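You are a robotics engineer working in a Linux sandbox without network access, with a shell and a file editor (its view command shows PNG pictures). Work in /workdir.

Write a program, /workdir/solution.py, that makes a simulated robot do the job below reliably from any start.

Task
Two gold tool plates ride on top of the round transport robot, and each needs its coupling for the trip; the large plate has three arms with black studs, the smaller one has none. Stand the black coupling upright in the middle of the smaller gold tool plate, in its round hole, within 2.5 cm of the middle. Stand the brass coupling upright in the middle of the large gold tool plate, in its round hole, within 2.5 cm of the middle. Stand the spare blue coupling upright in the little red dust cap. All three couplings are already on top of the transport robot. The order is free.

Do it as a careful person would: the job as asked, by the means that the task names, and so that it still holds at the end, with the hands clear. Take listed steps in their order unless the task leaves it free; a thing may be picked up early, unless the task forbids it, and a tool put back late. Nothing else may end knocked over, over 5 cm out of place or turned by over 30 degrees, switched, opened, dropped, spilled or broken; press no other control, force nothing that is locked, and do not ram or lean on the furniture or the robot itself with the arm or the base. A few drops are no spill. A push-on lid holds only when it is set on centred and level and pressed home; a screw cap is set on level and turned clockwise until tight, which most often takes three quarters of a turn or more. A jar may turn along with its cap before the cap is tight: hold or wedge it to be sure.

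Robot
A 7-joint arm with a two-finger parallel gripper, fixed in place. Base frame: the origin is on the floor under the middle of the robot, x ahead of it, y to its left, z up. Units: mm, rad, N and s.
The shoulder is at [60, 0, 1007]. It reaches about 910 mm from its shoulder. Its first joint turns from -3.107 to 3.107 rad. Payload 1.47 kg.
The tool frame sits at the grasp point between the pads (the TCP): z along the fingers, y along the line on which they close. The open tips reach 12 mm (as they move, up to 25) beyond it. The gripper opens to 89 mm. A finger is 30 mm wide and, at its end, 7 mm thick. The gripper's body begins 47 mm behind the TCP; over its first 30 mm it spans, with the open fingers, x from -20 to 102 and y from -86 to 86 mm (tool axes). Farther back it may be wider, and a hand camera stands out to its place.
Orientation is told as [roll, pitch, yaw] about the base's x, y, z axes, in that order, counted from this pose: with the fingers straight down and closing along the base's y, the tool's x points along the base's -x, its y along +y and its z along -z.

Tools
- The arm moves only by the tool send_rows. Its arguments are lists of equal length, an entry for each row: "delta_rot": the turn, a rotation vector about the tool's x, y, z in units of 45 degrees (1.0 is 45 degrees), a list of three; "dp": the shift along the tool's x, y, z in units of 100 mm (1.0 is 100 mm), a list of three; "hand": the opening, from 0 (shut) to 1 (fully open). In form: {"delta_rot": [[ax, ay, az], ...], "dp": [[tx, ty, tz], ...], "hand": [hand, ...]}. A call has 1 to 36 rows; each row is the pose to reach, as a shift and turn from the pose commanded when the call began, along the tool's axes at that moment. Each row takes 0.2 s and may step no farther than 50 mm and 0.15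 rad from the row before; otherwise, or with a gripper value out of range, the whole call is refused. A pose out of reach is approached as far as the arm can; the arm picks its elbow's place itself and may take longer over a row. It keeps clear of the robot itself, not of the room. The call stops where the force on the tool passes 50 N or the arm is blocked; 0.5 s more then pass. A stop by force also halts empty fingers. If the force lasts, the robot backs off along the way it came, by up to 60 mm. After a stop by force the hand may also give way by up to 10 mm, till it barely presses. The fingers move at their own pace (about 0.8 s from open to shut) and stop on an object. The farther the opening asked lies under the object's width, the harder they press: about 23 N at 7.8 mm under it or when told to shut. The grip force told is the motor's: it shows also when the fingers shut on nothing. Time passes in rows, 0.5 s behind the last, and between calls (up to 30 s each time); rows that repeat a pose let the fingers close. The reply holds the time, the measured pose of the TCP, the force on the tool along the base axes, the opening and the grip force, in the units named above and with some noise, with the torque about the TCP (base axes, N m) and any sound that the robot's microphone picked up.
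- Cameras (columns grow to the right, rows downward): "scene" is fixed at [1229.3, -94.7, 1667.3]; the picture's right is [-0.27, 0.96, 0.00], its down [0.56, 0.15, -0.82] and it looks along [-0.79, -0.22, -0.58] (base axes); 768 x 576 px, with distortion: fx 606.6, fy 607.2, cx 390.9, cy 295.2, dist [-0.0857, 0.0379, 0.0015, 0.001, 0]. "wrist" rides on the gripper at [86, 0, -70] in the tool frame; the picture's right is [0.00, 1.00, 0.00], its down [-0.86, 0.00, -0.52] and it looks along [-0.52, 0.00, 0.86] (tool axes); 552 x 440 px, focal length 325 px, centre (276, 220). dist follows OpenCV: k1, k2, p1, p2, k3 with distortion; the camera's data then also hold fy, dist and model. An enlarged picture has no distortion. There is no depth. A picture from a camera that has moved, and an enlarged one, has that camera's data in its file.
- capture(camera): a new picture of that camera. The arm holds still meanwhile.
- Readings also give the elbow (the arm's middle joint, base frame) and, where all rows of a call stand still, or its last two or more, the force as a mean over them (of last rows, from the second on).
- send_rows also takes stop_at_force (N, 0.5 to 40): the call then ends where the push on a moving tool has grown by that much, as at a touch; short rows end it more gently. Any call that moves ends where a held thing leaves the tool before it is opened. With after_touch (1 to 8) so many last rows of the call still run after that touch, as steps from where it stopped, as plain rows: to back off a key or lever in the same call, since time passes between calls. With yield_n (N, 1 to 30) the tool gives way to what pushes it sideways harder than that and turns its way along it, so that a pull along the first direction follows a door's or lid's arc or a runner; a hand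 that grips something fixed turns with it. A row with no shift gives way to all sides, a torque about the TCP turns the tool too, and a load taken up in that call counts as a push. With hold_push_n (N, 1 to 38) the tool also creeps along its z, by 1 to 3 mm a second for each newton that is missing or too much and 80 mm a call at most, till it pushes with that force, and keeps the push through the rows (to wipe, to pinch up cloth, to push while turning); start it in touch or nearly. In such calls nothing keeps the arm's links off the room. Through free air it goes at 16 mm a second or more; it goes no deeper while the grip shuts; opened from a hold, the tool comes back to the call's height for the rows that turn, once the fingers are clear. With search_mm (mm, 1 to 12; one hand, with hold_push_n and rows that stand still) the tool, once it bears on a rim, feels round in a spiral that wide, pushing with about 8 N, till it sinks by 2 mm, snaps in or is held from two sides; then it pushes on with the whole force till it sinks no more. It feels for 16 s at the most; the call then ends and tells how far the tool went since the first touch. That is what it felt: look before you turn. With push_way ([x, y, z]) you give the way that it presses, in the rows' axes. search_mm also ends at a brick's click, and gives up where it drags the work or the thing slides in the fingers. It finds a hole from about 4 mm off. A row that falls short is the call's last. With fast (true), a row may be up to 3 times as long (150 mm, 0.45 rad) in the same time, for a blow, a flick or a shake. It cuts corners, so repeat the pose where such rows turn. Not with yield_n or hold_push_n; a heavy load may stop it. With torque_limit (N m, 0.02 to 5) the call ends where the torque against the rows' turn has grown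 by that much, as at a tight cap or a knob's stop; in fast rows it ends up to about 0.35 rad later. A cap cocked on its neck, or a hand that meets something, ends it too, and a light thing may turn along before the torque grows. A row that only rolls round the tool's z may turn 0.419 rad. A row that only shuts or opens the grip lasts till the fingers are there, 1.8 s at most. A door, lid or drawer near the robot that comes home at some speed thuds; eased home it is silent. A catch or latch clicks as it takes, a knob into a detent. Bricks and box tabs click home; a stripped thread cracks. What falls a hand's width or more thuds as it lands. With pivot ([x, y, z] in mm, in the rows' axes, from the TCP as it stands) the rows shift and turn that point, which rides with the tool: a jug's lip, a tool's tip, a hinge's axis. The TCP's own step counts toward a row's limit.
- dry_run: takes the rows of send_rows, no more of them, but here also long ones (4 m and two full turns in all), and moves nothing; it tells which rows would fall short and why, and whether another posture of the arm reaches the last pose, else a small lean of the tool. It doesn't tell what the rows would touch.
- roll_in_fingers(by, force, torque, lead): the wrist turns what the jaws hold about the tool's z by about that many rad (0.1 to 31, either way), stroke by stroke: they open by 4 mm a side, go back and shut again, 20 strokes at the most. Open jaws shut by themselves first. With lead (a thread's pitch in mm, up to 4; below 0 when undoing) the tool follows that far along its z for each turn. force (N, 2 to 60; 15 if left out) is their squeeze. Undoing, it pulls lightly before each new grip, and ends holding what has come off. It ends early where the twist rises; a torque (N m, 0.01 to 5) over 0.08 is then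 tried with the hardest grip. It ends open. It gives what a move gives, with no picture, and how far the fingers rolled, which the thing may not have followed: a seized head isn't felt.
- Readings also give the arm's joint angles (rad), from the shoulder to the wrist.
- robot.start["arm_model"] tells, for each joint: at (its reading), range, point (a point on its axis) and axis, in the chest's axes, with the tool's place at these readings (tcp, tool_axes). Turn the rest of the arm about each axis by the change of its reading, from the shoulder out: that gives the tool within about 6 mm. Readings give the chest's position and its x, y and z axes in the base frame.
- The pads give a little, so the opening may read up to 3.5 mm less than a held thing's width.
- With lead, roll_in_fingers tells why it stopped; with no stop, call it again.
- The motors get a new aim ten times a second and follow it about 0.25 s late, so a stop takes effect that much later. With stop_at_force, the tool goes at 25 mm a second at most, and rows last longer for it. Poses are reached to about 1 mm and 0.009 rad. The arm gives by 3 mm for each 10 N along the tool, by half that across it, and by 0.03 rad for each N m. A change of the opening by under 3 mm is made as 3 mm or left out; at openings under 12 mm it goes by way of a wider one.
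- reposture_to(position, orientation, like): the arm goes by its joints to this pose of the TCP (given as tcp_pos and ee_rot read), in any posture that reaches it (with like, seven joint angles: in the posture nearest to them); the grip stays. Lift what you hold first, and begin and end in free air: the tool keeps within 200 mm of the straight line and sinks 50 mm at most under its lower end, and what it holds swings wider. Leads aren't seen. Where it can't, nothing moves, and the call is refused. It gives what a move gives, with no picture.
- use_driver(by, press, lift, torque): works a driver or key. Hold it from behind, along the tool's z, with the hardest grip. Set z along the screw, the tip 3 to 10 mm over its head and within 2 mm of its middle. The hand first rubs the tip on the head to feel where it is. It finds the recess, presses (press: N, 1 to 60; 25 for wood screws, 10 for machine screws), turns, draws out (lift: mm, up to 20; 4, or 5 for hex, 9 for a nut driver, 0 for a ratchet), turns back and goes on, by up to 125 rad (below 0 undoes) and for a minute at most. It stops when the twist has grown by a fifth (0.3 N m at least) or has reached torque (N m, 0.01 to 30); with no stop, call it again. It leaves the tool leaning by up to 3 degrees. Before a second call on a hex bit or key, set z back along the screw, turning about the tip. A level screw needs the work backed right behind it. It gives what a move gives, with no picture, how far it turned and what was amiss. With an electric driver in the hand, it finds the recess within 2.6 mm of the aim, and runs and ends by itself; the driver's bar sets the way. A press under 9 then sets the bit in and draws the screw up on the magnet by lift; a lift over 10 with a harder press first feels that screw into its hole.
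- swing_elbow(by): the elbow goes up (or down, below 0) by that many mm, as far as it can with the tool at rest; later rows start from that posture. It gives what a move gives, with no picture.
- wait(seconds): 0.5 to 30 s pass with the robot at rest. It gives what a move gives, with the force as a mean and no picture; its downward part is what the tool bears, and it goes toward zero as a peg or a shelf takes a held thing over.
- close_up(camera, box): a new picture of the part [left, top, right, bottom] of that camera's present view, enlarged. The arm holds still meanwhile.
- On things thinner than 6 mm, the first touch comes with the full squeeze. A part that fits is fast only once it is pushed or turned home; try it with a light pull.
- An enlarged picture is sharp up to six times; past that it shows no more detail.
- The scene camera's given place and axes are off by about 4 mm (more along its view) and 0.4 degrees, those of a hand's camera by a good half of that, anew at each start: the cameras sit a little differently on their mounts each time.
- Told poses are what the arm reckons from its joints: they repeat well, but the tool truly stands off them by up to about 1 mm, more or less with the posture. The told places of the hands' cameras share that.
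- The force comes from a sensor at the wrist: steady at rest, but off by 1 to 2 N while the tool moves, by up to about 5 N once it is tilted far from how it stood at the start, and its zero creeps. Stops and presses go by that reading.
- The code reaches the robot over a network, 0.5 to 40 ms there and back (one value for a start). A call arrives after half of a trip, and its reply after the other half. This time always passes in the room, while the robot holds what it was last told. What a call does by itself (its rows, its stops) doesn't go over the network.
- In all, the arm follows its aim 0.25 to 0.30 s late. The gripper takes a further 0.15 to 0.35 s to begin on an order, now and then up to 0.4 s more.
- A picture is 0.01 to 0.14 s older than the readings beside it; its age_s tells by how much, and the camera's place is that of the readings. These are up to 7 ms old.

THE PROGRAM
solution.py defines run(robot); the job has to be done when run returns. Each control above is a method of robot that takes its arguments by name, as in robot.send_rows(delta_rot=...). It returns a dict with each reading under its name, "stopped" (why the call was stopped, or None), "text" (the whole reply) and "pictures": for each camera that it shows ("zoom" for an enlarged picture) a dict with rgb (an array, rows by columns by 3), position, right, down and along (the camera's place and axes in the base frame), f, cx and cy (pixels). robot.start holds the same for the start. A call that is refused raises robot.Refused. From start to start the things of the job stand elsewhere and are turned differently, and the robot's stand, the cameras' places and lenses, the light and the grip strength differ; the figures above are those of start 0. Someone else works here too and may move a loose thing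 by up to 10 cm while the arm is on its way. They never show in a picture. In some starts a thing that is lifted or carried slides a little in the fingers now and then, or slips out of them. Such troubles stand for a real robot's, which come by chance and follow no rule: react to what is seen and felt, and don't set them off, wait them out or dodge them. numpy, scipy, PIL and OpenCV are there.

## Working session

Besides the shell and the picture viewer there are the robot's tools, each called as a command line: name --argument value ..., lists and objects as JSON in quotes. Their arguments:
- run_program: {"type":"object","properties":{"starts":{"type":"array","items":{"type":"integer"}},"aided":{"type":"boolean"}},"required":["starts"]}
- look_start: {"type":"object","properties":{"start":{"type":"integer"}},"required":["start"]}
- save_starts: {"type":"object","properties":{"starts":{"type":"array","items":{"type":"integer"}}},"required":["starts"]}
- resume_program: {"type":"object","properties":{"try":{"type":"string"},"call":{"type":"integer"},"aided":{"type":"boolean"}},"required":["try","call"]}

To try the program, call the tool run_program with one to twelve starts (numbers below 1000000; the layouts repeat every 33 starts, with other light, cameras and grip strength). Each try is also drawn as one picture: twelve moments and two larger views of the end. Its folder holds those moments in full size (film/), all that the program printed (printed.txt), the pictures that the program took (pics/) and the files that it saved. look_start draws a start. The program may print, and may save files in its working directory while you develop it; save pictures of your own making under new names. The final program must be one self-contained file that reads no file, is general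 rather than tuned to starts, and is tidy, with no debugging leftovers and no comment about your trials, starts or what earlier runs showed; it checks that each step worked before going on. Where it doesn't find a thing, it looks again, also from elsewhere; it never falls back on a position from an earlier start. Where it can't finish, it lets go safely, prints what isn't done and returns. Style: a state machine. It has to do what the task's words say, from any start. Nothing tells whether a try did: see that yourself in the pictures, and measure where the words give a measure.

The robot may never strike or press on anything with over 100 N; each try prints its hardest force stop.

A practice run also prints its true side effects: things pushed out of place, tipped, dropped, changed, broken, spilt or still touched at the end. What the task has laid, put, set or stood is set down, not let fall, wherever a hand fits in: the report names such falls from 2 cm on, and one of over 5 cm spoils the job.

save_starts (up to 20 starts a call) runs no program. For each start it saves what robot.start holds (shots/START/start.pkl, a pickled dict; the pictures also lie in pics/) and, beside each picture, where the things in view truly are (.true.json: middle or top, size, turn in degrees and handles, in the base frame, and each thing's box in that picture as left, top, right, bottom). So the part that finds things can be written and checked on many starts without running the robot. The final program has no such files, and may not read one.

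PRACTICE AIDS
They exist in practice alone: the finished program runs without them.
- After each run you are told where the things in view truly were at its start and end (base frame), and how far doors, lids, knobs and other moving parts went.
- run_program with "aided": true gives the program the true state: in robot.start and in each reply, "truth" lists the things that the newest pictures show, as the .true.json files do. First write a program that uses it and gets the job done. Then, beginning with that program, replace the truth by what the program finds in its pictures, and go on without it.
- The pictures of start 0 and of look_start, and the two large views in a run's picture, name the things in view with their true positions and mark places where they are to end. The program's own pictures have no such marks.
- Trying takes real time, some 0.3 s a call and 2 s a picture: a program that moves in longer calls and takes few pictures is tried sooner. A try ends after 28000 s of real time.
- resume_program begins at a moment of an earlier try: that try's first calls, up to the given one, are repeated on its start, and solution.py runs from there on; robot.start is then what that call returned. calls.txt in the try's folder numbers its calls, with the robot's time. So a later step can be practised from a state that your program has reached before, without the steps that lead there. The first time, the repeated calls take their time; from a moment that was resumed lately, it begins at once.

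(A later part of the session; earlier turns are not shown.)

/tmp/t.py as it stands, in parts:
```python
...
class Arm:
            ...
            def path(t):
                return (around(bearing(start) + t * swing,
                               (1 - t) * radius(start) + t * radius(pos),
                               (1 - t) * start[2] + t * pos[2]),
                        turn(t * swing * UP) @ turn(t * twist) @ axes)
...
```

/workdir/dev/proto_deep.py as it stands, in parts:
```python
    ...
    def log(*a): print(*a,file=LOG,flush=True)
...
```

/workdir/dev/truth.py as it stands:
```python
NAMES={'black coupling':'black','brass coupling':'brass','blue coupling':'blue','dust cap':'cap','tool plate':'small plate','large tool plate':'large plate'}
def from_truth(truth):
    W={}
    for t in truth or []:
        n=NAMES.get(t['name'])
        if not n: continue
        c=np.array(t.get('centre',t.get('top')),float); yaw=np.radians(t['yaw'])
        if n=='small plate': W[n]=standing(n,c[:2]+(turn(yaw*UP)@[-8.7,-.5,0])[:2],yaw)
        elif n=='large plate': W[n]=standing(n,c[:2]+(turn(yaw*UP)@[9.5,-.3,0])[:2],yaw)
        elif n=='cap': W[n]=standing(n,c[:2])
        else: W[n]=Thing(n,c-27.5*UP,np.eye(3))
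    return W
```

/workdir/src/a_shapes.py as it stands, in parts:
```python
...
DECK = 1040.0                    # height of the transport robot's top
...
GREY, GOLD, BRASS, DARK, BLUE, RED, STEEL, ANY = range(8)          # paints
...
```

```bash
cd /workdir && cat dev/stats.py dev/ov.py dev/m1.py dev/m2.py; ls runs/007_start1 runs/007_start1/*/ | head -80
```

```text
import sys; sys.path.insert(0,'dev')
exec(open('src/a_shapes.py').read()); exec(open('dev/truth.py').read())
import pickle,glob
def proj(p,X):
    d=X-p['position']; z=d@p['along']
    x,y=(d@p['right'])/z,(d@p['down'])/z
    if p.get('dist') is not None:
        k=p['dist']; r=x*x+y*y; g=1+k[0]*r+k[1]*r*r; x,y=x*g+2*k[2]*x*y+k[3]*(r+2*x*x),y*g+k[2]*(r+2*y*y)+2*k[3]*x*y
    return np.stack([p['cx']+p['f']*x,p['cy']+p['f']*y],-1)
def toolpose(p):
    M=np.column_stack([p['right'],p['down'],p['along']]); C=np.array([[0,-.856,-.517],[1,0,0],[0,-.517,.856]])
    R=M@C.T; return p['position']-R@[85.4,0,-70.4],R
D={k:[] for k in range(8)}
for f in sorted(glob.glob('runs/007_*/data.pkl')):
    o=pickle.load(open(f,'rb'))
    for x in o:
        if x['cam']!='wrist' or x['tag'] not in('over','hover'): continue
        if any(t.get('tilt',0)>5 for t in x['truth']): continue
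        p=x['pic']; W=from_truth(x['truth']); lab=np.full(p['rgb'].shape[:2],9,np.uint8)
        mid=np.mean([w.pos for w in W.values()],0)
        for w in sorted(W.values(),key=lambda w:-np.linalg.norm(w.pos-p['position'])):
            for so in sorted(SHAPES[w.name],key=lambda s:s.corners[:,2].max()):
                X=w.pos+so.corners@w.rot.T
                if ((X-p['position'])@p['along']).min()<20: continue
                cv2.fillConvexPoly(lab,cv2.convexHull(proj(p,X).astype(np.float32)).round().astype(np.int32),so.paint if so.paint!=GREY else STEEL)
        tp,tR=toolpose(p); hm=np.zeros_like(lab)
        for so in hand_shape(round(x['opening']))[:8]: cv2.fillConvexPoly(hm,cv2.convexHull(proj(p,tp+so.corners@tR.T).astype(np.float32)).round().astype(np.int32),1)
        lab[cv2.dilate(hm,np.ones((35,35)))>0]=10
        rgb=cv2.GaussianBlur(p['rgb'].astype(np.float32),(0,0),.8)
        m=(lab==9); m[:150]=0; m[:,:120]=0; m[:,-120:]=0
        ref=np.median(rgb[m],0); L=np.log(rgb/ref+.04)-np.log(1.04)
        F=np.dstack([L.mean(2),L[...,0]-L[...,1],L[...,1]-L[...,2]])
        for k in range(7):
            mm=cv2.erode(((lab==k) if k else m).astype(np.uint8),np.ones((9,9) if k!=STEEL else (3,3)))>0
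            if mm.sum(): v=F[mm]; D[k].append(v[np.random.choice(len(v),min(len(v),500),replace=False)])
import matplotlib; matplotlib.use('Agg'); import matplotlib.pyplot as plt
fig,ax=plt.subplots(1,3,figsize=(16,5.5))
for k,c in ((0,'c'),(1,'y'),(2,'m'),(3,'k'),(4,'b'),(5,'r')):
    v=np.vstack(D[k]); v=v[np.random.choice(len(v),2500)]
    print(k,np.percentile(v,[5,25,50,75,95],axis=0).T.round(2).tolist())
    ax[0].plot(v[:,2],v[:,1],c+'.',ms=1); ax[1].plot(v[:,0],v[:,2],c+'.',ms=1)
    if k in(1,2): ax[2].plot(v[:,2],v[:,1],c+'.',ms=2)
for a in ax: a.grid()
ax[2].set_ylim(-.1,.5); ax[2].set_xlim(0,1.5); plt.tight_layout(); plt.savefig('v/a.png',dpi=90)
import sys; sys.path.insert(0,'dev')
exec(open('src/a_shapes.py').read()); exec(open('dev/truth.py').read())
import pickle
from m2 import cal,corr,proj,o as o1
o2=pickle.load(open('runs/005_start0/ex2.pkl','rb'))
def draw(pic,solids,pos,rot,s=2):
    im=cv2.resize((255*(pic['rgb']/255.)**.7).astype(np.uint8),None,fx=s,fy=s,interpolation=cv2.INTER_CUBIC)
    for so in solids:
        u=(proj(pic,pos+so.corners@rot.T)+.5)*s-.5
        cv2.polylines(im,[(cv2.convexHull(u.astype(np.float32))*16).astype(np.int32)],True,(0,255,0),1,cv2.LINE_AA,4)
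    return im
def toolpose(p):
    M=np.column_stack([p['right'],p['down'],p['along']]); C=np.array([[0,-.856,-.517],[1,0,0],[0,-.517,.856]])
    R=M@C.T; return p['position']-R@[85.4,0,-70.4],R
A=[]
for x in (o2[13],o2[19]):
    A.append(draw(corr(x['pic'],cal),hand_shape(round(x['opening'],1))[:8],*toolpose(x['pic']))[440:])
B=[draw(corr(o1[i]['pic'],cal),SHAPES['brass'],np.array(c),np.eye(3))[60:760,368:736] for i,c in ((30,(348,-497,1040.)),(34,(412,-346,1040.)))]
B.append(draw(corr(o1[42]['pic'],cal),SHAPES['cap'],np.array((606,-199.3,1040.)),np.eye(3))[60:760,400:768])
cv2.imwrite('v/a.jpg',np.vstack(A+[np.hstack(B)])[...,::-1])
import pickle,cv2,numpy as np
o=pickle.load(open('runs/004_start0/ex1.pkl','rb'))
def proj(p,X):
    d=X-p['position']; z=d@p['along']
    return np.stack([p['cx']+p['f']*(d@p['right'])/z,p['cy']+p['f']*(d@p['down'])/z],-1)
def ortho(p,c,yaw,z,half=125,s=3):
    g=np.arange(-half*s,half*s+1)/s; x,y=np.meshgrid(g,-g)
    C,S=np.cos(yaw),np.sin(yaw)
    X=np.stack([c[0]+C*x-S*y,c[1]+S*x+C*y,0*x+z],-1)
    u=proj(p,X).astype(np.float32)
    return cv2.remap(p['rgb'],u[...,0],u[...,1],cv2.INTER_LINEAR)
if __name__=='__main__':
  for name,idx,c,yaw in (('s',[8,10,12,14,16],(774,-307),45),('l',[18,20,22,24,26],(566,-543),7)):
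    zs=np.arange(1040,1106,.5); cost=[]
    for z in zs:
        G=np.array([cv2.cvtColor(ortho(o[i]['pic'],c,np.radians(yaw),z,s=2),7).astype(np.float32) for i in idx])
        G=np.array([(lambda d:d/np.sqrt(cv2.GaussianBlur(d*d,(0,0),4)+9))(cv2.GaussianBlur(g,(0,0),.8)-cv2.GaussianBlur(g,(0,0),4)) for g in G])
        cost.append(cv2.GaussianBlur(G.mean(0)**2,(0,0),4))
    cost=np.array(cost); Z=zs[cost.argmax(0)]; Z[cost.max(0)<.45]=0
    np.set_printoptions(linewidth=250)
    v,n=np.unique(Z,return_counts=True); print([(float(a-1040),int(b)) for a,b in zip(v,n) if b>250])
import sys; sys.path.insert(0,'dev')
from m1 import *
from scipy.optimize import least_squares
from scipy.spatial.transform import Rotation as Rot
obs=[]
def add(i,off,sc,**pts):
    for n,(u,v) in pts.items(): obs.append((i,n,np.array([(u-off[0]+.5)/sc[0]-.5,(v-off[1]+.5)/sc[1]-.5])))
a=(600/552,468/440); b=(400/552,312/440)
add(8,(0,0),a,S1=(319,148),S2=(425,234),S3=(402,306),S4=(325,340),S5=(245,307),A=(402,148),B=(306,303),C=(224,96),P1=(469,262),M1=(176,106),M2=(250,128),M3=(198,222),M4=(119,196))
add(10,(600,0),a,S1=(918,169),S2=(1025,235),S3=(1007,295),S4=(926,325),S5=(842,296),A=(993,148),B=(906,262),C=(832,119),P1=(1072,259),P2=(1064,305),M1=(788,122),M2=(854,138),M3=(797,203),M4=(729,181))
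add(12,(1200,0),a,S1=(1578,183),S2=(1610,306),S3=(1530,346),S4=(1439,320),S5=(1406,252),A=(1630,200),B=(1432,252),C=(1523,94),P1=(1634,362),P2=(1575,395),M1=(1488,82),M2=(1518,117),M3=(1412,154),M4=(1388,116))
add(18,(0,468),a,lS1=(315,605),lS2=(393,710),lS3=(348,773),lS4=(264,785),lS5=(201,737),lA=(384,619),lB=(245,744),lC=(232,538),lP1=(429,748),lP2=(399,795),lT1=(436,638),lT3=(286,853))
add(20,(600,468),a,lS1=(914,630),lS2=(994,710),lS3=(952,763),lS4=(863,775),lS5=(798,734),lA=(976,619),lB=(846,709),lC=(840,570),lP1=(1034,743),lP2=(1006,785),lT1=(1030,650),lT3=(887,828))
add(24,(1200,468),a,lS1=(1447,633),lS2=(1578,665),lS3=(1593,728),lS4=(1541,787),lS5=(1446,792),lA=(1524,593),lB=(1514,738),lC=(1342,609),lP1=(1627,673),lP2=(1642,718),lT1=(1562,599),lT2=(1699,681),lT3=(1612,814))
add(28,(0,0),b,br=(216,140)); add(30,(400,0),b,br=(613,77)); add(32,(800,0),b,bl=(1019,141)); add(34,(1200,0),b,bl=(1413,77))
add(36,(0,312),b,bk=(218,452)); add(38,(400,312),b,bk=(612,390)); add(40,(800,312),b,cp=(1017,454)); add(42,(1200,312),b,cp=(1412,434))
fix=dict(br=(348,-497,1095),bl=(412,-346,1095),bk=(530,-201,1095),cp=(606,-199,1058))
names=sorted({n for _,n,_ in obs})
def corr(p,c):
    M=np.column_stack([p['right'],p['down'],p['along']]); q=dict(p); q['position']=p['position']+M@c[:3]
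    M=M@Rot.from_rotvec(c[3:]).as_matrix(); q['right'],q['down'],q['along']=M.T; return q
def res(x):
    P=dict(zip(names,x[6:].reshape(-1,3))); r=[]
    for i,n,u in obs:
        p=o[i]['pic']; r+=list((proj(corr(p,x[:6]),P[n])-u)*400/p['f'])
    for n in fix: r+=list((P[n]-fix[n])*2)
    return np.r_[r,x[:3]/2.5,x[3:6]/.004]
x0=np.r_[np.zeros(6),np.concatenate([fix.get(n,(566,-543,1070) if n[0]=='l' else (774,-307,1070)) for n in names])]
s=least_squares(res,x0,loss='soft_l1'); cal=s.x[:6]; P=dict(zip(names,s.x[6:].reshape(-1,3)))
if __name__=='__main__':
  print(cal,np.abs(s.fun).mean())
  for n in names:
    c,y=((566,-543),7) if n[0]=='l' else ((774,-307),45); y=np.radians(y); d=P[n][:2]-c
    print(n,P[n].round(1),np.round([d[0]*np.cos(y)+d[1]*np.sin(y),-d[0]*np.sin(y)+d[1]*np.cos(y)],1))
runs/007_start1:
calls.txt
data.pkl
film
film.png
log.txt
pics
printed.txt
solution.py

runs/007_start1/film/:
00_0s.png
01_5s.png
02_5s.png
03_18s.png
04_20s.png
05_27s.png
06_32s.png
07_35s.png
08_40s.png
09_52s.png
10_56s.png
11_56s.png

runs/007_start1/pics/:
000_scene.json
000_scene.png
000_wrist.json
000_wrist.png
004_wrist.json
004_wrist.png
005_scene.json
005_scene.png
007_wrist.json
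007_wrist.png
009_wrist.json
009_wrist.png
012_wrist.json
012_wrist.png
014_wrist.json
014_wrist.png
016_wrist.json
016_wrist.png
018_wrist.json
018_wrist.png
021_wrist.json
021_wrist.png
023_wrist.json
023_wrist.png
024_scene.json
024_scene.png
026_wrist.json
026_wrist.png
028_wrist.json
028_wrist.png
031_wrist.json
031_wrist.png
033_wrist.json
033_wrist.png
035_wrist.json
035_wrist.png
038_wrist.json
038_wrist.png
040_wrist.json
040_wrist.png
041_scene.json
041_scene.png
043_wrist.json
043_wrist.png
045_wrist.json
045_wrist.png
048_wrist.json
048_wrist.png
050_wrist.json
050_wrist.png
052_wrist.json
052_wrist.png
055_wrist.json
055_wrist.png
057_wrist.json
```

View /workdir/start0/pics/000_scene.png

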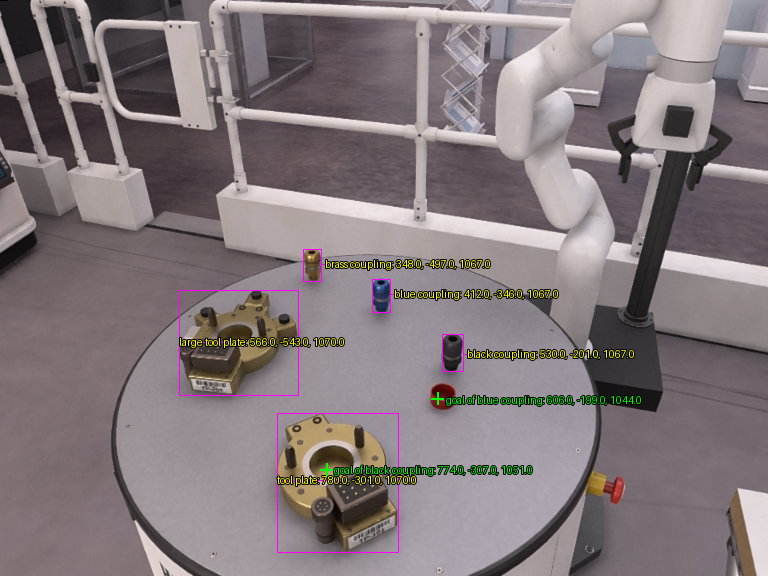

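```bash
cd /workdir && cat > dev/mont.py <<'E'
import sys,pickle,cv2,numpy as np
def mont(ims,cols,w=400):
    ims=[cv2.resize(i,(w,int(w*.78)),interpolation=cv2.INTER_AREA) for i in ims]
    while len(ims)%cols: ims.append(ims[0]*0)
    return np.vstack([np.hstack(ims[i:i+cols]) for i in range(0,len(ims),cols)])
if __name__=='__main__':
    o=pickle.load(open(sys.argv[1]+'/data.pkl','rb')); a,b=map(int,sys.argv[2:4]); ims=[]
    for i,x in list(enumerate(o))[a:b]:
        im=x['pic']['rgb'].copy(); cv2.putText(im,f"{i} {x['tag']}",(5,25),0,.8,(0,255,0),2); ims.append(im)
    cv2.imwrite('v/a.jpg',mont(ims,4)[...,::-1])
E
python dev/mont.py runs/007_start1 0 16; sed -i '/matplotlib/d;/^fig/d;/ax\[/d;/for a in ax/d' dev/stats.py; python dev/stats.py
```

```text
0 [[-0.23, -0.04, 0.0, 0.03, 0.09], [-0.02, -0.01, -0.0, 0.01, 0.01], [-0.02, -0.01, -0.0, 0.01, 0.02]]
1 [[-1.08, -0.66, -0.36, -0.1, 0.13], [-0.01, 0.09, 0.11, 0.13, 0.16], [0.02, 0.34, 0.39, 0.44, 0.49]]
2 [[-1.5, -0.79, -0.46, -0.24, 0.04], [0.09, 0.16, 0.19, 0.22, 0.41], [0.31, 0.56, 0.61, 0.66, 1.26]]
3 [[-1.86, -1.22, -0.94, -0.73, -0.27], [-0.0, 0.03, 0.09, 0.13, 0.17], [-0.03, 0.04, 0.1, 0.19, 0.42]]
4 [[-2.12, -1.15, -0.76, -0.52, -0.3], [-0.68, -0.44, -0.4, -0.37, -0.28], [-1.11, -0.52, -0.46, -0.44, -0.37]]
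5 [[-2.08, -1.35, -1.08, -0.86, -0.57], [0.43, 0.67, 0.9, 1.13, 1.81], [-0.03, 0.03, 0.08, 0.12, 0.33]]
```

View /workdir/v/a.jpg

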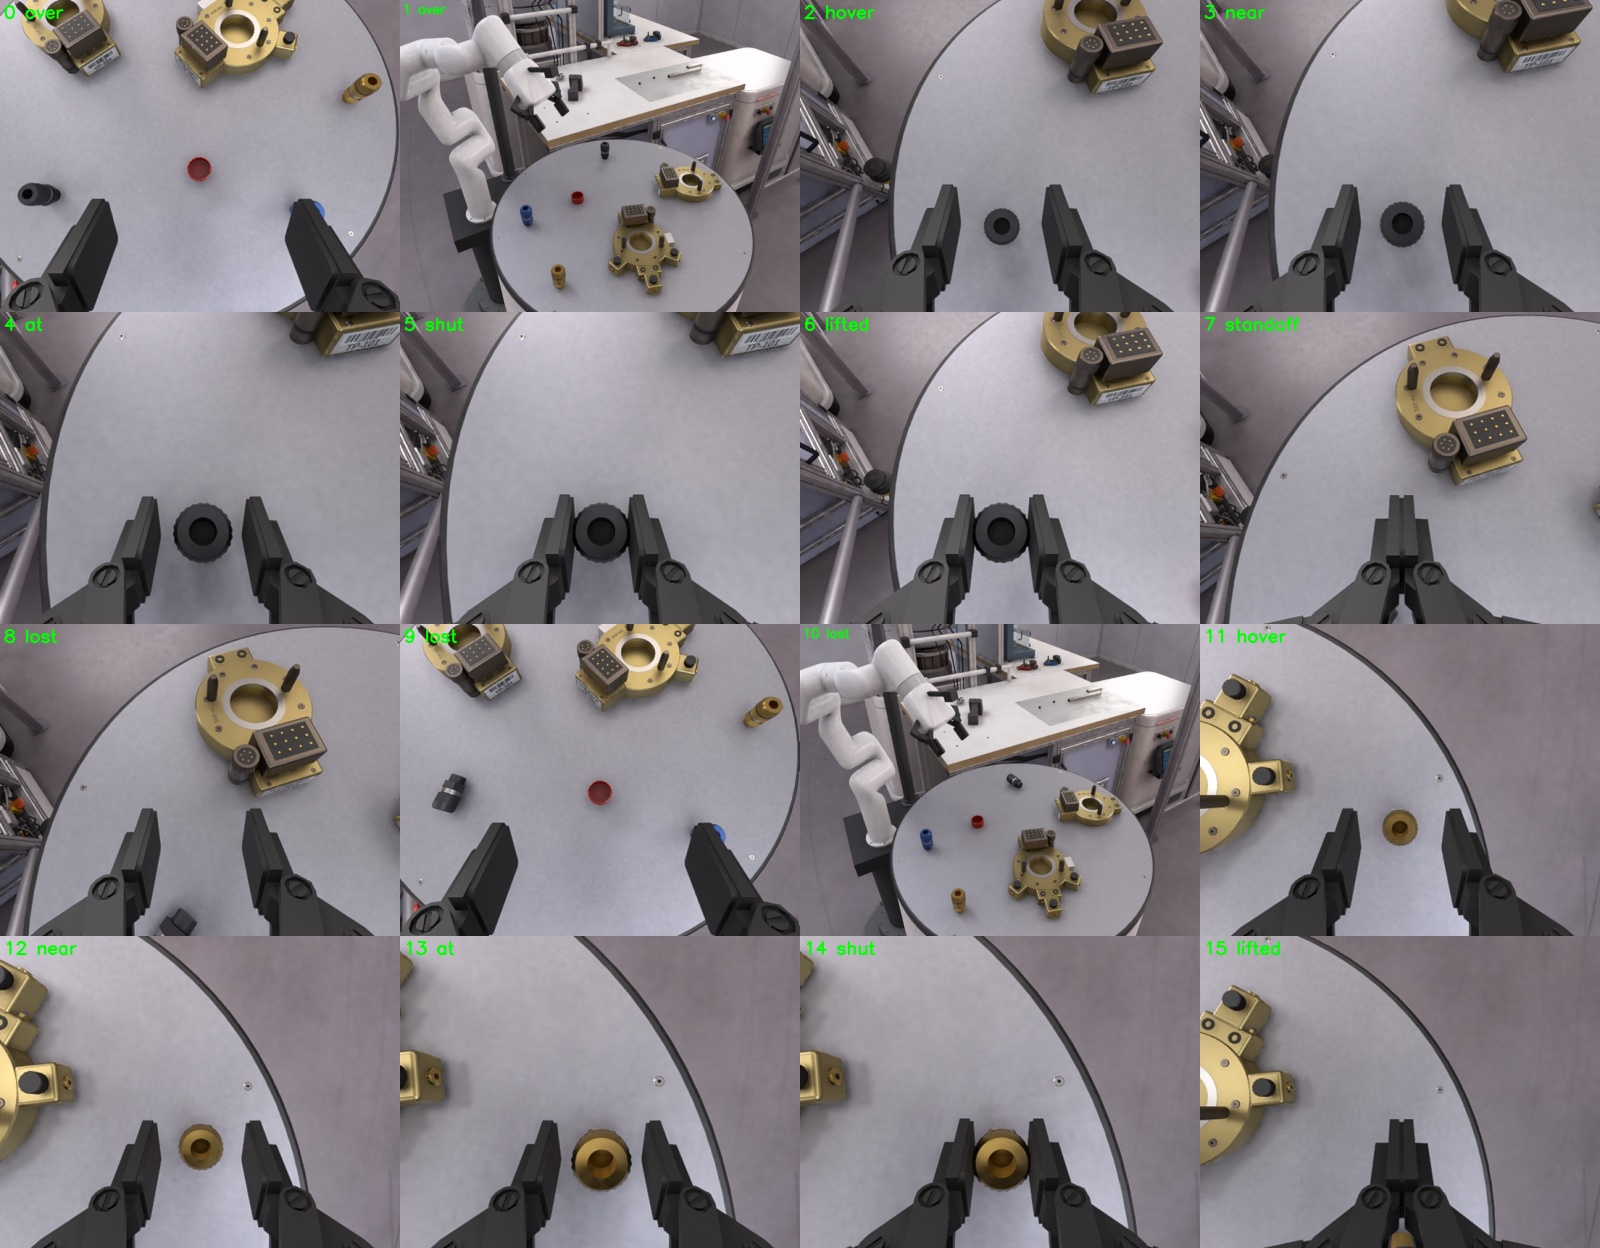

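```bash
cd /workdir && cat dev/slides.py; python - <<'E'
import pickle,glob,numpy as np
N={'black':'black coupling','brass':'brass coupling','blue':'blue coupling'}
for f in sorted(glob.glob('runs/00[78]_*/data.pkl')):
    o=pickle.load(open(f,'rb')); s=''
    for x in o:
        if x['tag'] in('at','shut','lifted','above','low','down') :
            t=[t for t in x['truth'] if t['name']==N[x['name']]]
            if not t: continue
            t=t[0]; v=x['rot'].T@(np.array(t['centre'])-x['pos'])
            if x['tag']=='at': v0=v; s=f[5:17]+' '+x['name']; R=x['rot']
            elif x['opening']>20:
                d=R@(v-v0); h=R[:,2].copy(); h[2]=0; h/=np.linalg.norm(h)
                s+=f" | {d@h:4.1f} {d[2]:4.1f} t{t['tilt']:.0f}"
            if x['tag']=='down': print(s)
E
python -c "
import pickle
o=pickle.load(open('/workdir/runs/007_start1/data.pkl','rb'))
for t in o[10]['truth']: print(t)"
```

```text
import re,sys,numpy as np,glob
for f in sorted(glob.glob(f'runs/{sys.argv[1]}_*/log.txt')):
    prev=None; n=''
    for l in open(f):
        if re.match(r'(black|brass|blue) tilt',l): n=l.strip(); prev=None
        m=re.match(r'  (shut|lifted|standoff|above|low|down) t=([\d.]+) in tool \[(.*?)\] .* tilt (\d+) gap ([\d.]+)',l)
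        if m:
            v=np.array(m[3].split(),float)
            if prev is not None and (np.linalg.norm(v-prev)>2.5 or int(m[4])>2): print(f.split('/')[1],n,m[1],m[2],(v-prev).round(1),'tilt',m[4],'gap',m[5])
            prev=v
007_start1/d blue |  0.0  0.0 t0 |  0.0  0.0 t0 |  0.0 -1.0 t4 |  0.0 -2.5 t7 | -0.7 -1.2 t7
007_start12/ black |  0.0  0.0 t0 |  0.0  0.0 t0 |  0.5  0.0 t0 |  1.2 -0.5 t0 | -0.2  1.1 t0
007_start12/ brass |  0.5  1.0 t1 | -0.4  1.0 t1 |  0.1  2.0 t1 |  0.1  0.5 t1 | -0.8  1.2 t1
007_start12/ blue |  0.0  0.0 t0 |  0.2 -0.0 t0 |  1.4  2.0 t0 |  1.4  2.5 t0 |  0.5  1.2 t0
007_start13/ black | -1.0  1.0 t0 |  0.0  1.0 t0 | -1.2  0.0 t3 | -0.5 -0.5 t3 | -0.7 -0.1 t3
007_start13/ brass |  0.0  1.0 t0 |  0.0  1.0 t0 |  0.2  1.0 t0 | -0.5  0.5 t0 | -0.2  0.4 t0
007_start13/ blue |  0.1  1.0 t1 |  0.1  0.0 t1 |  0.2  1.0 t1 |  0.2  0.5 t1 |  0.1 -0.2 t1
007_start16/ black |  0.0  1.0 t0 |  0.4  1.0 t0 |  0.0 -0.0 t0 |  0.5  0.5 t0 |  0.1  0.6 t0
007_start16/ blue |  0.5  1.0 t0 | -0.9 -0.0 t0 |  0.2  1.0 t0 |  0.2  0.5 t0 |  0.3 -0.1 t0
007_start19/ black | -0.0  1.0 t0 |  0.0  0.0 t0 | -0.1  0.0 t0 | -0.1  0.5 t0 | -0.4  0.4 t0
007_start19/ brass |  0.3  1.0 t0 |  0.3  0.0 t0 |  0.2 -0.0 t0 |  0.2 -0.5 t0 |  0.6  0.1 t0
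007_start19/ blue | -0.6  1.0 t0 | -0.6 -0.0 t0 |  0.9  1.0 t1 | -0.5  1.5 t0 |  0.3 -0.8 t3
007_start2/d black |  0.0  0.0 t0 | -0.5  0.0 t0 |  0.1  1.0 t0 |  0.1  0.5 t0 |  0.5  0.9 t0
007_start2/d blue |  0.0  0.0 t0 |  0.0  0.0 t0 |  0.8  1.0 t0 | -0.0  0.5 t0 | -0.6  0.3 t0
007_start26/ black | -0.6  1.0 t1 | -0.6 -0.0 t1 | -0.3 -0.0 t1 | -0.3 -0.5 t1 |  0.0  0.3 t1
007_start26/ brass | -0.0  1.0 t0 | -0.7  0.0 t0 | -0.2  0.0 t1 |  0.5 -0.5 t1 | -1.1 -0.0 t0
007_start26/ blue |  0.4 -0.0 t0 |  0.7 -0.0 t0 |  0.4 -0.0 t0 | -1.0  0.5 t0 |  0.4 -1.6 t0
007_start29/ black |  0.5  1.0 t0 |  0.5  1.0 t0 |  0.0  0.0 t1 |  1.4  0.5 t1 | -0.0  0.2 t0
007_start29/ brass |  0.0  1.0 t0 | -0.8 -0.0 t0 |  0.6 -1.0 t1 | -0.2 -0.5 t1 |  0.3 -0.0 t1
007_start29/ blue |  0.4 -0.0 t0 |  0.4 -0.0 t0 |  1.2 -0.0 t0 |  1.2 -0.5 t0 |  0.1 -0.0 t0
007_start31/ black |  0.0  0.0 t0 |  0.0  1.0 t0 | -0.1  1.0 t0 | -0.1  0.5 t0 |  0.1  1.5 t0
007_start31/ blue |  0.0  1.0 t0 |  0.0  0.0 t0 |  0.0  0.0 t0 |  0.0 -0.5 t0 | -0.5  0.3 t0
007_start5/d black |  0.3  1.0 t0 |  1.0  1.0 t0 |  1.0 -0.0 t0 |  1.0  0.5 t0 |  0.9  0.9 t0
007_start5/d brass | -0.0  1.0 t0 |  0.0  0.0 t0 |  0.2 -0.0 t0 |  0.2 -0.5 t0 | -1.2  0.5 t0
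007_start5/d blue |  0.5  1.0 t0 |  0.5 -0.0 t0 |  1.2 -0.0 t0 |  0.6 -0.5 t0 |  0.0 -0.0 t0
007_start8/d black | -0.0  1.0 t0 |  0.5  0.0 t0 |  1.0  0.0 t0 |  0.1 -0.5 t0 |  0.6  0.1 t0
007_start8/d blue | -0.0  1.0 t0 | -0.6 -0.0 t0 | -0.0 -0.0 t0 |  0.2  0.5 t0 | -0.2 -0.1 t0
007_start9/d black |  0.0  0.0 t0 |  1.0  1.0 t0 |  1.3  1.0 t1 |  0.4  0.5 t1 |  0.8  1.2 t0
007_start9/d brass |  0.0  0.0 t0 | -0.0  1.0 t0 | -0.1 -2.0 t2 | -0.1 -1.5 t2 | -0.5 -1.0 t2
008_start1/d brass | -0.0  1.0 t0 | -0.0  1.0 t0 | -0.0 -0.0 t0 | -0.0  1.0 t0 |  1.0  1.0 t0 |  0.9  1.3 t0
008_start16/ black |  0.0  0.0 t0 |  0.0  0.0 t0 |  0.5  2.0 t0 |  0.9 -0.0 t0 | -0.0 -0.0 t0 |  0.4  0.9 t0
008_start16/ brass |  0.3  1.0 t0 | -0.0  1.0 t0 | -0.3  0.0 t0 |  1.0  0.0 t1 |  0.0 -0.0 t1 |  0.1  0.5 t1
008_start16/ blue |  0.0  0.0 t0 | -0.0  1.0 t0 |  1.0  1.0 t0 | -0.0  1.0 t0 | -0.9  1.0 t0 |  0.1  1.2 t0
008_start2/d black | -0.0  1.0 t0 |  0.0  0.0 t0 |  0.2  1.0 t0 | -0.5 -0.0 t0 |  0.0  0.0 t0 |  0.4  0.7 t0
008_start2/d brass |  0.0  1.0 t0 |  0.0  1.0 t0 | -0.7  1.0 t0 | -0.7  0.0 t1 |  0.0  0.0 t1 | -0.4 -0.3 t1
008_start2/d blue |  0.0  0.0 t0 |  0.0  0.0 t0 | -0.0  1.0 t0 | -0.4  0.0 t0 |  0.0  0.0 t1 |  0.7  1.6 t0
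008_start31/ black | -0.0  1.0 t0 |  0.2  1.0 t0 | -0.3  0.0 t0 | -1.9 -1.0 t1 | -1.0  0.0 t1 | -0.9  0.7 t1
008_start31/ blue | -0.0  1.0 t1 | -1.0  0.0 t1 | -0.5 -0.0 t0 | -0.3  1.0 t0 | -0.0 -0.0 t0 | -0.2  0.5 t0
008_start8/d blue | -0.0  1.0 t0 |  0.3  1.0 t0 |  1.2  0.0 t0 |  0.9 -0.0 t0 | -0.0  1.0 t0 |  0.9  1.1 t0
008_start9/d black |  0.0  0.0 t0 | -0.0  1.0 t0 |  0.9  2.0 t0 | -0.1  1.0 t0 | -0.1  1.0 t0 | -0.1  1.5 t0
008_start9/d blue | -0.4  1.0 t0 | -0.4  1.0 t0 | -0.2  0.0 t1 | -1.3 -0.0 t1 | -0.4 -0.0 t1 | -0.4  0.2 t1
{'name': 'black coupling', 'centre': [386.0, 433.0, 1055.0], 'size': [30.0, 31.0, 55.0], 'yaw': -74.0, 'tilt': 85, 'foot_top_z': [1031.0, 1078.0]}
{'name': 'tool plate', 'centre': [608.0, 557.0, 1070.0], 'size': [192.0, 136.0, 61.0], 'yaw': -112.0, 'tilt': 0, 'foot_top_z': [1040.0, 1101.0]}
{'name': 'brass coupling', 'centre': [717.0, 91.0, 1067.0], 'size': [30.0, 31.0, 55.0], 'yaw': -176.0, 'tilt': 0, 'foot_top_z': [1040.0, 1095.0]}
{'name': 'large tool plate', 'centre': [733.0, 299.0, 1070.0], 'size': [227.0, 180.0, 61.0], 'yaw': 160.0, 'tilt': 0, 'foot_top_z': [1040.0, 1101.0]}
{'name': 'blue coupling', 'centre': [509.0, 89.0, 1067.0], 'size': [30.0, 31.0, 55.0], 'yaw': 148.0, 'tilt': 0, 'foot_top_z': [1040.0, 1095.0]}
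{'name': 'dust cap', 'top': [493.0, 244.0, 1044.0], 'size': [22.0, 22.0], 'yaw': -93.0}
{'name': 'dust cap', 'centre': [493.0, 244.0, 1049.0], 'size': [36.0, 36.0, 18.0], 'yaw': -93.0, 'tilt': 0, 'foot_top_z': [1040.0, 1058.0]}
{'name': 'transport robot stop button', 'centre': [196.0, 401.0, 975.0], 'handles': [[192.0, 401.0, 975.0]], 'moves': 'slides', 'axis': [0.99, -0.17, 0.0], 'now': 0.0, 'shut_open': [0.0, 8.0]}
```

```bash
cd /workdir && cat > dev/deck.py <<'E'
import sys; sys.path.insert(0,'dev')
import pickle,cv2,numpy as np
from mont import mont
def proj(p,X):
    d=X-p['position']; z=d@p['along']
    x,y=(d@p['right'])/z,(d@p['down'])/z
    if p.get('dist') is not None:
        k=p['dist']; r=x*x+y*y; g=1+k[0]*r+k[1]*r*r; x,y=x*g+2*k[2]*x*y+k[3]*(r+2*x*x),y*g+k[2]*(r+2*y*y)+2*k[3]*x*y
    return np.stack([p['cx']+p['f']*x,p['cy']+p['f']*y],-1)
ims=[]
for s in range(0,33,1):
    st=pickle.load(open(f'shots/{s}/start.pkl','rb')); p=st['pictures']['scene']
    g=np.arange(-1100,1100,4.); x,y=np.meshgrid(g[g>-500],g,indexing='ij')
    u=proj(p,np.dstack([x,y,0*x+1040])).astype(np.float32)
    u[(np.dstack([x,y,0*x+1040])-p['position'])@p['along']<50]=-1
    im=cv2.remap(p['rgb'],u[...,0],u[...,1],cv2.INTER_LINEAR); cv2.putText(im,str(s),(5,40),0,1.5,(0,255,0),3); ims.append(im)
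cv2.imwrite('v/a.jpg',mont(ims,7,230)[...,::-1])
E
python dev/deck.py
```

```text
/workdir/dev/deck.py:14: RuntimeWarning: overflow encountered in cast
  u=proj(p,np.dstack([x,y,0*x+1040])).astype(np.float32)
```

View /workdir/v/a.jpg

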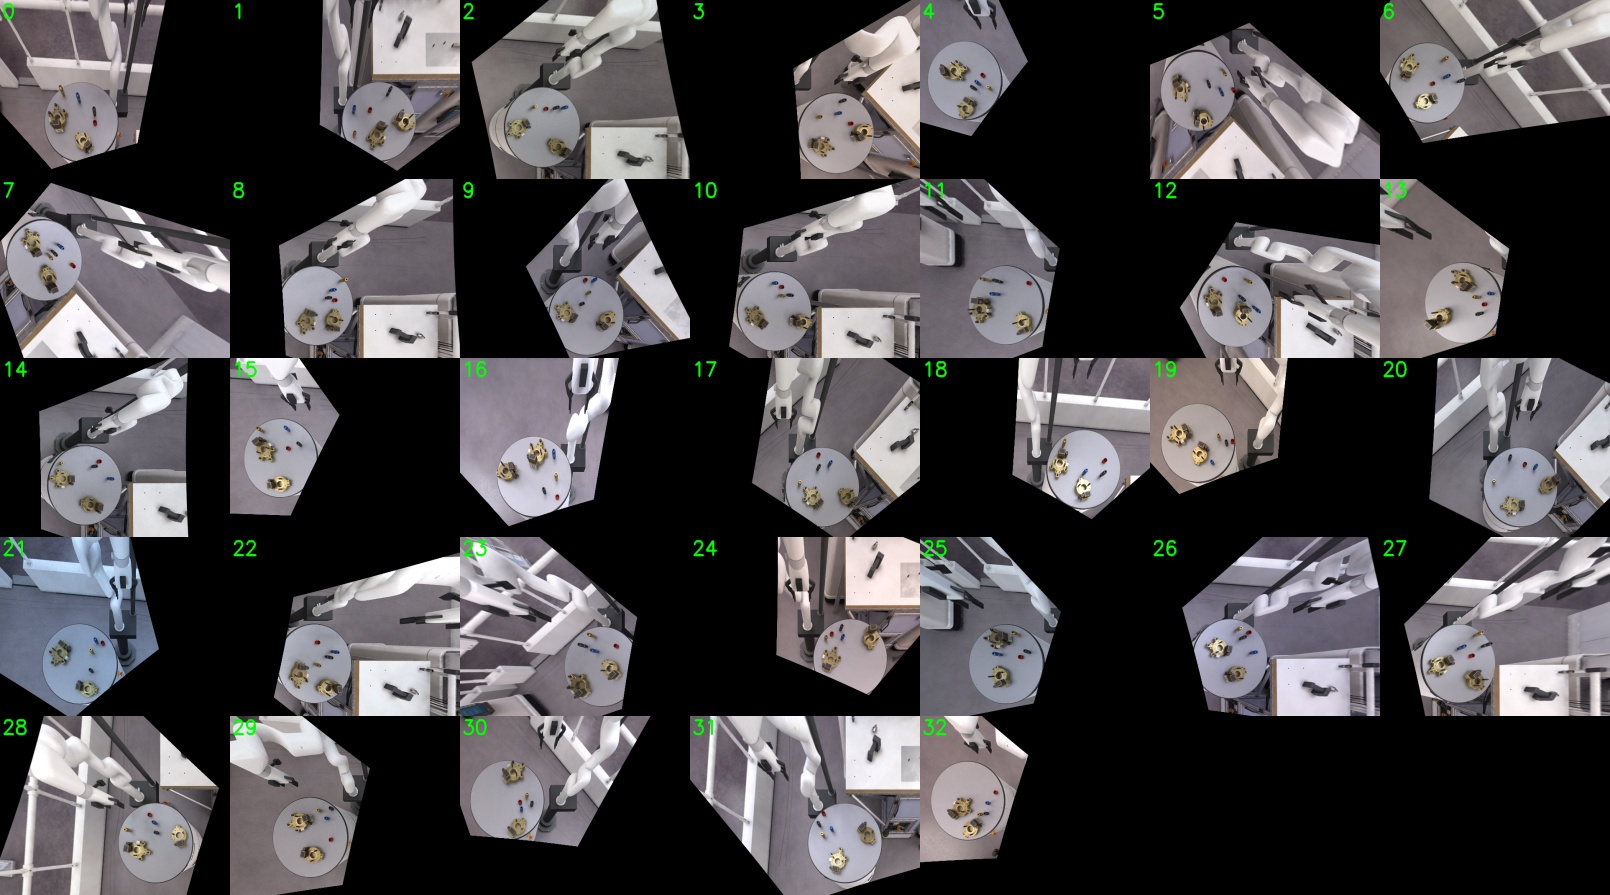

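```bash
cd /workdir && cat > src/b_vision.py <<'E'


# ---------------------------------------------------------------- vision

CAMERA_AT = np.array([85.4, 0.0, -70.4])                 # the wrist camera in the tool frame
CAMERA_AXES = np.array([[0, -0.856, -0.517], [1, 0, 0], [0, -0.517, 0.856]])
HIDDEN = 0xFFFF                  # drawings hold 8 * height + paint, so the highest surface shows

# Brightness, red over green and green over blue, as logs relative to the deck: mean and spread.
COLOURS = {GREY: ((-0.05, 0.0, 0.0), (0.2, 0.03, 0.04)),
           GOLD: ((-0.25, 0.105, 0.37), (0.5, 0.045, 0.11)),
           BRASS: ((-0.5, 0.2, 0.64), (0.55, 0.07, 0.14)),
           DARK: ((-1.2, 0.04, 0.05), (0.45, 0.09, 0.11)),
           BLUE: ((-0.8, -0.4, -0.47), (0.55, 0.14, 0.16)),
           RED: ((-1.0, 0.9, 0.08), (0.5, 0.3, 0.12))}
# How well a pixel of each colour (columns) passes for each paint (rows).
LIKENESS = np.array([[1.0, 0.0, 0.0, 0.0, 0.0, 0.0],
                     [0.1, 1.0, 0.6, 0.3, 0.0, 0.0],
                     [0.0, 0.4, 1.0, 0.3, 0.0, 0.0],
                     [0.0, 0.1, 0.1, 1.0, 0.1, 0.0],
                     [0.0, 0.0, 0.0, 0.3, 1.0, 0.0],
                     [0.0, 0.0, 0.0, 0.2, 0.0, 1.0],
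                     [0.8, 0.6, 0.6, 0.8, 0.6, 0.0],
                     [0.7, 0.7, 0.7, 0.7, 0.7, 0.7]], np.float32)


class Camera:
    """Where a picture was taken from, and its lens."""

    def __init__(self, picture, offset=np.zeros(3)):
        self.rgb = picture["rgb"]
        self.axes = np.column_stack([picture["right"], picture["down"], picture["along"]])
        self.pos = np.asarray(picture["position"], float) + self.axes @ offset
        self.focal = np.array([picture["f"], picture.get("fy") or picture["f"]])
        self.centre = np.array([picture["cx"], picture["cy"]]) - 0.5
        self.dist = picture.get("dist")

    def project(self, points):
        local = (points - self.pos) @ self.axes
        xy = np.clip(local[..., :2] / np.maximum(local[..., 2:], 1.0), -4, 4)
        if self.dist is not None:
            k1, k2, p1, p2, k3 = self.dist
            xy = np.clip(xy, -1.2, 1.2)
            r2 = (xy ** 2).sum(axis=-1, keepdims=True)
            xy = xy * (1 + r2 * (k1 + r2 * (k2 + r2 * k3)) + 2 * (xy @ [[p2], [p1]])) + r2 * [p2, p1]
        return self.centre + self.focal * xy

    def from_above(self, image, xy, height, outside=0.0):
        """The image's values at the places `xy` of a level plane."""
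        uv = self.project(np.dstack([xy, np.full(xy.shape[:2], height)])).astype(np.float32)
        return cv2.remap(image, uv, None, cv2.INTER_LINEAR, borderValue=outside)

    def on_deck(self):
        """Where each pixel's ray meets the plane of the deck."""
        rows, columns = self.rgb.shape[:2]
        xy = (np.dstack(np.meshgrid(np.arange(columns), np.arange(rows))) - self.centre) / self.focal
        if self.dist is not None:
            xy = cv2.undistortPoints(xy.reshape(-1, 1, 2), np.eye(3), np.array(self.dist)).reshape(xy.shape)
        rays = xy @ self.axes[:, :2].T + self.axes[:, 2]
        return self.pos[:2] + rays[..., :2] * (DECK - self.pos[2]) / np.minimum(rays[..., 2:], -1e-3)

    def draw(self, solids, pos, rot):
        """(window, drawing) of the solids at a pose."""
        corners = pos + np.vstack([s.corners for s in solids]) @ rot.T
        uv = self.project(corners)
        low = np.clip(uv.min(axis=0), 0, self.rgb.shape[1::-1]).astype(int)
        high = np.clip(uv.max(axis=0) + 2, 0, self.rgb.shape[1::-1]).astype(int)
        drawing = np.zeros((high - low)[::-1], np.uint16)
        if drawing.size:
            firsts = np.cumsum([0] + [len(s.corners) for s in solids])
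            tops = np.clip(np.maximum.reduceat(corners[:, 2], firsts[:-1]) - DECK, 1, 999)
            order = np.argsort(tops)
            if abs(rot[2, 2]) < 0.7:
                order = np.argsort(-np.add.reduceat(np.linalg.norm(corners - self.pos, axis=1), firsts[:-1])
                                   / np.diff(firsts))
            outline = ((uv - low) * 16).astype(np.int32)
            for i in order:
                cv2.fillConvexPoly(drawing, cv2.convexHull(outline[firsts[i]:firsts[i + 1]]),
                                   8 * int(tops[i]) + solids[i].paint, cv2.LINE_8, 4)
        return np.s_[low[1]:high[1], low[0]:high[0]], drawing


def grid(centre, half, step):
    ticks = np.arange(-half, half + step / 2, step)
    return np.dstack(np.meshgrid(centre[0] + ticks, centre[1] + ticks))


def find_deck(camera):
    """The middle of the deck, from the dark rim round it, or None."""
    step = 4.0
    places = grid((300, 0), 1100, step)
    light = camera.from_above(np.log(camera.rgb.mean(axis=2, dtype=np.float32) + 8), places, DECK, np.nan)
    slope = np.nan_to_num(np.dstack(np.gradient(cv2.GaussianBlur(light, (5, 5), 0.8)))[..., ::-1])
    slope /= np.linalg.norm(slope, axis=2, keepdims=True) + 0.04
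    ring = grid((0, 0), DECK_RADIUS + 12, step)
    span = np.linalg.norm(ring, axis=2, keepdims=True) + 1e-6
    weight = np.exp(-((span - DECK_RADIUS) / step) ** 2)
    inward = (-ring / span * weight / weight.sum()).astype(np.float32)
    votes = sum(cv2.filter2D(slope[..., k], -1, inward[..., k], borderType=cv2.BORDER_CONSTANT) for k in (0, 1))
    return places.reshape(-1, 2)[votes.argmax()], votes.max()
E
cat > dev/t_deck.py <<'E'
import pickle
exec(open('src/a_shapes.py').read()); exec(open('src/b_vision.py').read()); exec(open('dev/truth.py').read())
for s in range(33):
    st=pickle.load(open(f'shots/{s}/start.pkl','rb')); c=Camera(st['pictures']['scene']); r=[]
    for DECK_RADIUS in range(336,364,4): r.append((*find_deck(c)[::-1],DECK_RADIUS))
    b=max(r,key=lambda x:x[0]); print(s,np.round([x[0] for x in r],2),b[1],b[2],np.hypot(b[1][0]-60,b[1][1]).round(),st['pictures']['scene'].get('model'),st['pictures']['scene'].get('dist'))
print(st['arm_model']); print(st.keys())
E
time python dev/t_deck.py
```

```text
0 [0.26 0.3  0.47 0.54 0.26 0.17 0.19] [ 592. -324.] 348 623.0 radial [-0.0857  0.0379  0.0015  0.001   0.    ]
1 [0.31 0.36 0.53 0.64 0.53 0.35 0.32] [584. 324.] 348 616.0 radial [-0.0857  0.0379  0.0015  0.001   0.    ]
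2 [0.28 0.31 0.38 0.48 0.73 0.76 0.53] [ 636. -312.] 356 655.0 radial [-0.0857  0.0379  0.0015  0.001   0.    ]
3 [0.25 0.27 0.32 0.41 0.67 0.72 0.45] [688. 296.] 356 694.0 radial [-0.0857  0.0379  0.0015  0.001   0.    ]
4 [0.31 0.41 0.67 0.7  0.37 0.27 0.25] [ 220. -676.] 348 695.0 radial [-0.0857  0.0379  0.0015  0.001   0.    ]
5 [0.35 0.39 0.53 0.75 0.74 0.49 0.36] [ 316. -648.] 348 697.0 radial [-0.0857  0.0379  0.0015  0.001   0.    ]
6 [0.26 0.3  0.37 0.55 0.63 0.43 0.27] [ 244. -648.] 352 674.0 radial [-0.0857  0.0379  0.0015  0.001   0.    ]
7 [0.29 0.34 0.39 0.47 0.71 0.8  0.66] [ 228. -680.] 356 700.0 radial [-0.0857  0.0379  0.0015  0.001   0.    ]
8 [0.32 0.37 0.51 0.66 0.61 0.37 0.38] [ 632. -280.] 348 637.0 radial [-0.0857  0.0379  0.0015  0.001   0.    ]
9 [0.28 0.33 0.44 0.64 0.6  0.29 0.31] [716. 108.] 348 665.0 radial [-0.0857  0.0379  0.0015  0.001   0.    ]
10 [0.33 0.39 0.63 0.79 0.66 0.31 0.25] [ 684. -296.] 348 691.0 radial [-0.0857  0.0379  0.0015  0.001   0.    ]
11 [0.34 0.4  0.56 0.7  0.52 0.35 0.3 ] [ 628. -280.] 348 633.0 radial [-0.0857  0.0379  0.0015  0.001   0.    ]
12 [0.35 0.38 0.44 0.66 0.8  0.65 0.4 ] [ 644. -288.] 352 651.0 radial [-0.0857  0.0379  0.0015  0.001   0.    ]
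13 [0.21 0.22 0.24 0.29 0.41 0.55 0.48] [ 604. -308.] 356 625.0 radial [-0.0857  0.0379  0.0015  0.001   0.    ]
14 [0.33 0.39 0.63 0.8  0.67 0.39 0.39] [ 640. -288.] 348 648.0 radial [-0.0857  0.0379  0.0015  0.001   0.    ]
15 [0.31 0.43 0.58 0.51 0.22 0.22 0.19] [ 396. -616.] 344 702.0 radial [-0.0857  0.0379  0.0015  0.001   0.    ]
16 [0.24 0.27 0.34 0.54 0.63 0.39 0.27] [ 560. -388.] 352 633.0 radial [-0.0857  0.0379  0.0015  0.001   0.    ]
17 [0.32 0.39 0.48 0.62 0.55 0.31 0.29] [652. 164.] 348 614.0 radial [-0.0857  0.0379  0.0015  0.001   0.    ]
18 [0.35 0.47 0.71 0.72 0.45 0.36 0.36] [496. 464.] 348 637.0 radial [-0.0857  0.0379  0.0015  0.001   0.    ]
19 [0.35 0.48 0.72 0.66 0.21 0.2  0.18] [ 260. -644.] 344 674.0 radial [-0.0857  0.0379  0.0015  0.001   0.    ]
20 [0.33 0.37 0.51 0.75 0.73 0.41 0.36] [652. 240.] 348 639.0 radial [-0.0857  0.0379  0.0015  0.001   0.    ]
21 [0.24 0.28 0.34 0.55 0.65 0.45 0.24] [ 632. -340.] 352 665.0 radial [-0.0857  0.0379  0.0015  0.001   0.    ]
22 [0.27 0.34 0.52 0.64 0.48 0.31 0.29] [ 632. -296.] 348 644.0 radial [-0.0857  0.0379  0.0015  0.001   0.    ]
23 [0.24 0.26 0.3  0.42 0.49 0.37 0.26] [656. 256.] 352 649.0 radial [-0.0857  0.0379  0.0015  0.001   0.    ]
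24 [0.27 0.33 0.42 0.48 0.44 0.35 0.3 ] [584. 432.] 348 679.0 radial [-0.0857  0.0379  0.0015  0.001   0.    ]
25 [0.26 0.31 0.46 0.67 0.58 0.28 0.3 ] [ 636. -280.] 348 640.0 radial [-0.0857  0.0379  0.0015  0.001   0.    ]
26 [0.3  0.34 0.45 0.63 0.64 0.43 0.35] [ 588. -336.] 352 626.0 radial [-0.0857  0.0379  0.0015  0.001   0.    ]
27 [0.37 0.5  0.73 0.76 0.59 0.38 0.33] [ 632. -348.] 348 670.0 radial [-0.0857  0.0379  0.0015  0.001   0.    ]
28 [0.31 0.35 0.44 0.71 0.76 0.42 0.31] [632. 388.] 352 691.0 radial [-0.0857  0.0379  0.0015  0.001   0.    ]
29 [0.29 0.34 0.4  0.63 0.77 0.46 0.2 ] [ 584. -336.] 352 622.0 radial [-0.0857  0.0379  0.0015  0.001   0.    ]
30 [0.26 0.29 0.46 0.62 0.45 0.19 0.21] [ 256. -652.] 348 681.0 radial [-0.0857  0.0379  0.0015  0.001   0.    ]
31 [0.32 0.39 0.57 0.77 0.7  0.27 0.27] [632. 380.] 348 687.0 radial [-0.0857  0.0379  0.0015  0.001   0.    ]
32 [0.35 0.47 0.72 0.73 0.26 0.22 0.2 ] [ 256. -644.] 348 673.0 radial [-0.0857  0.0379  0.0015  0.001   0.    ]
{'at': [-1.89124, -0.12427, 0.00401, 1.3343, 0.00087, 1.93121, 1.25454], 'range': [[-3.05433, 3.05433], [-2.02458, 2.05949], [-3.05433, 3.05433], [-0.05236, 3.15905], [-3.05433, 3.05433], [-1.65806, 3.10669], [-3.05433, 3.05433]], 'point': [[60.0, 0.0, 0.0], [60.0, 0.0, 0.0], [71.4, 34.4, 290.7], [55.2, -15.1, 297.2], [-35.9, -293.7, 490.6], [-35.9, -293.7, 490.6], [-59.5, -365.9, 393.6]], 'axis': [[0.0, 0.0, 1.0], [0.9491, -0.315, 0.0], [0.039, 0.1176, 0.9923], [0.9503, -0.3113, -0.0005], [-0.2911, -0.8893, 0.3528], [0.9504, -0.3109, 0.0004], [0.0003, -0.0002, -1.0]], 'slides': [False, False, False, False, False, False, False], 'tcp': [-59.5, -366.0, 243.8], 'tool_axes': [[-1.0, 0.0, -0.0003], [0.0, 1.0, -0.0002], [0.0003, -0.0002, -1.0]]}
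dict_keys(['stopped', 'text', 'time_s', 'tcp_pos', 'ee_rot', 'contact_force', 'torque', 'opening', 'finger_force', 'joint angles', 'elbow', 'chest position', 'chest axes', 'pictures', 'arm_model'])
real	0m20.972s
user	0m20.153s
sys	0m1.307s
```

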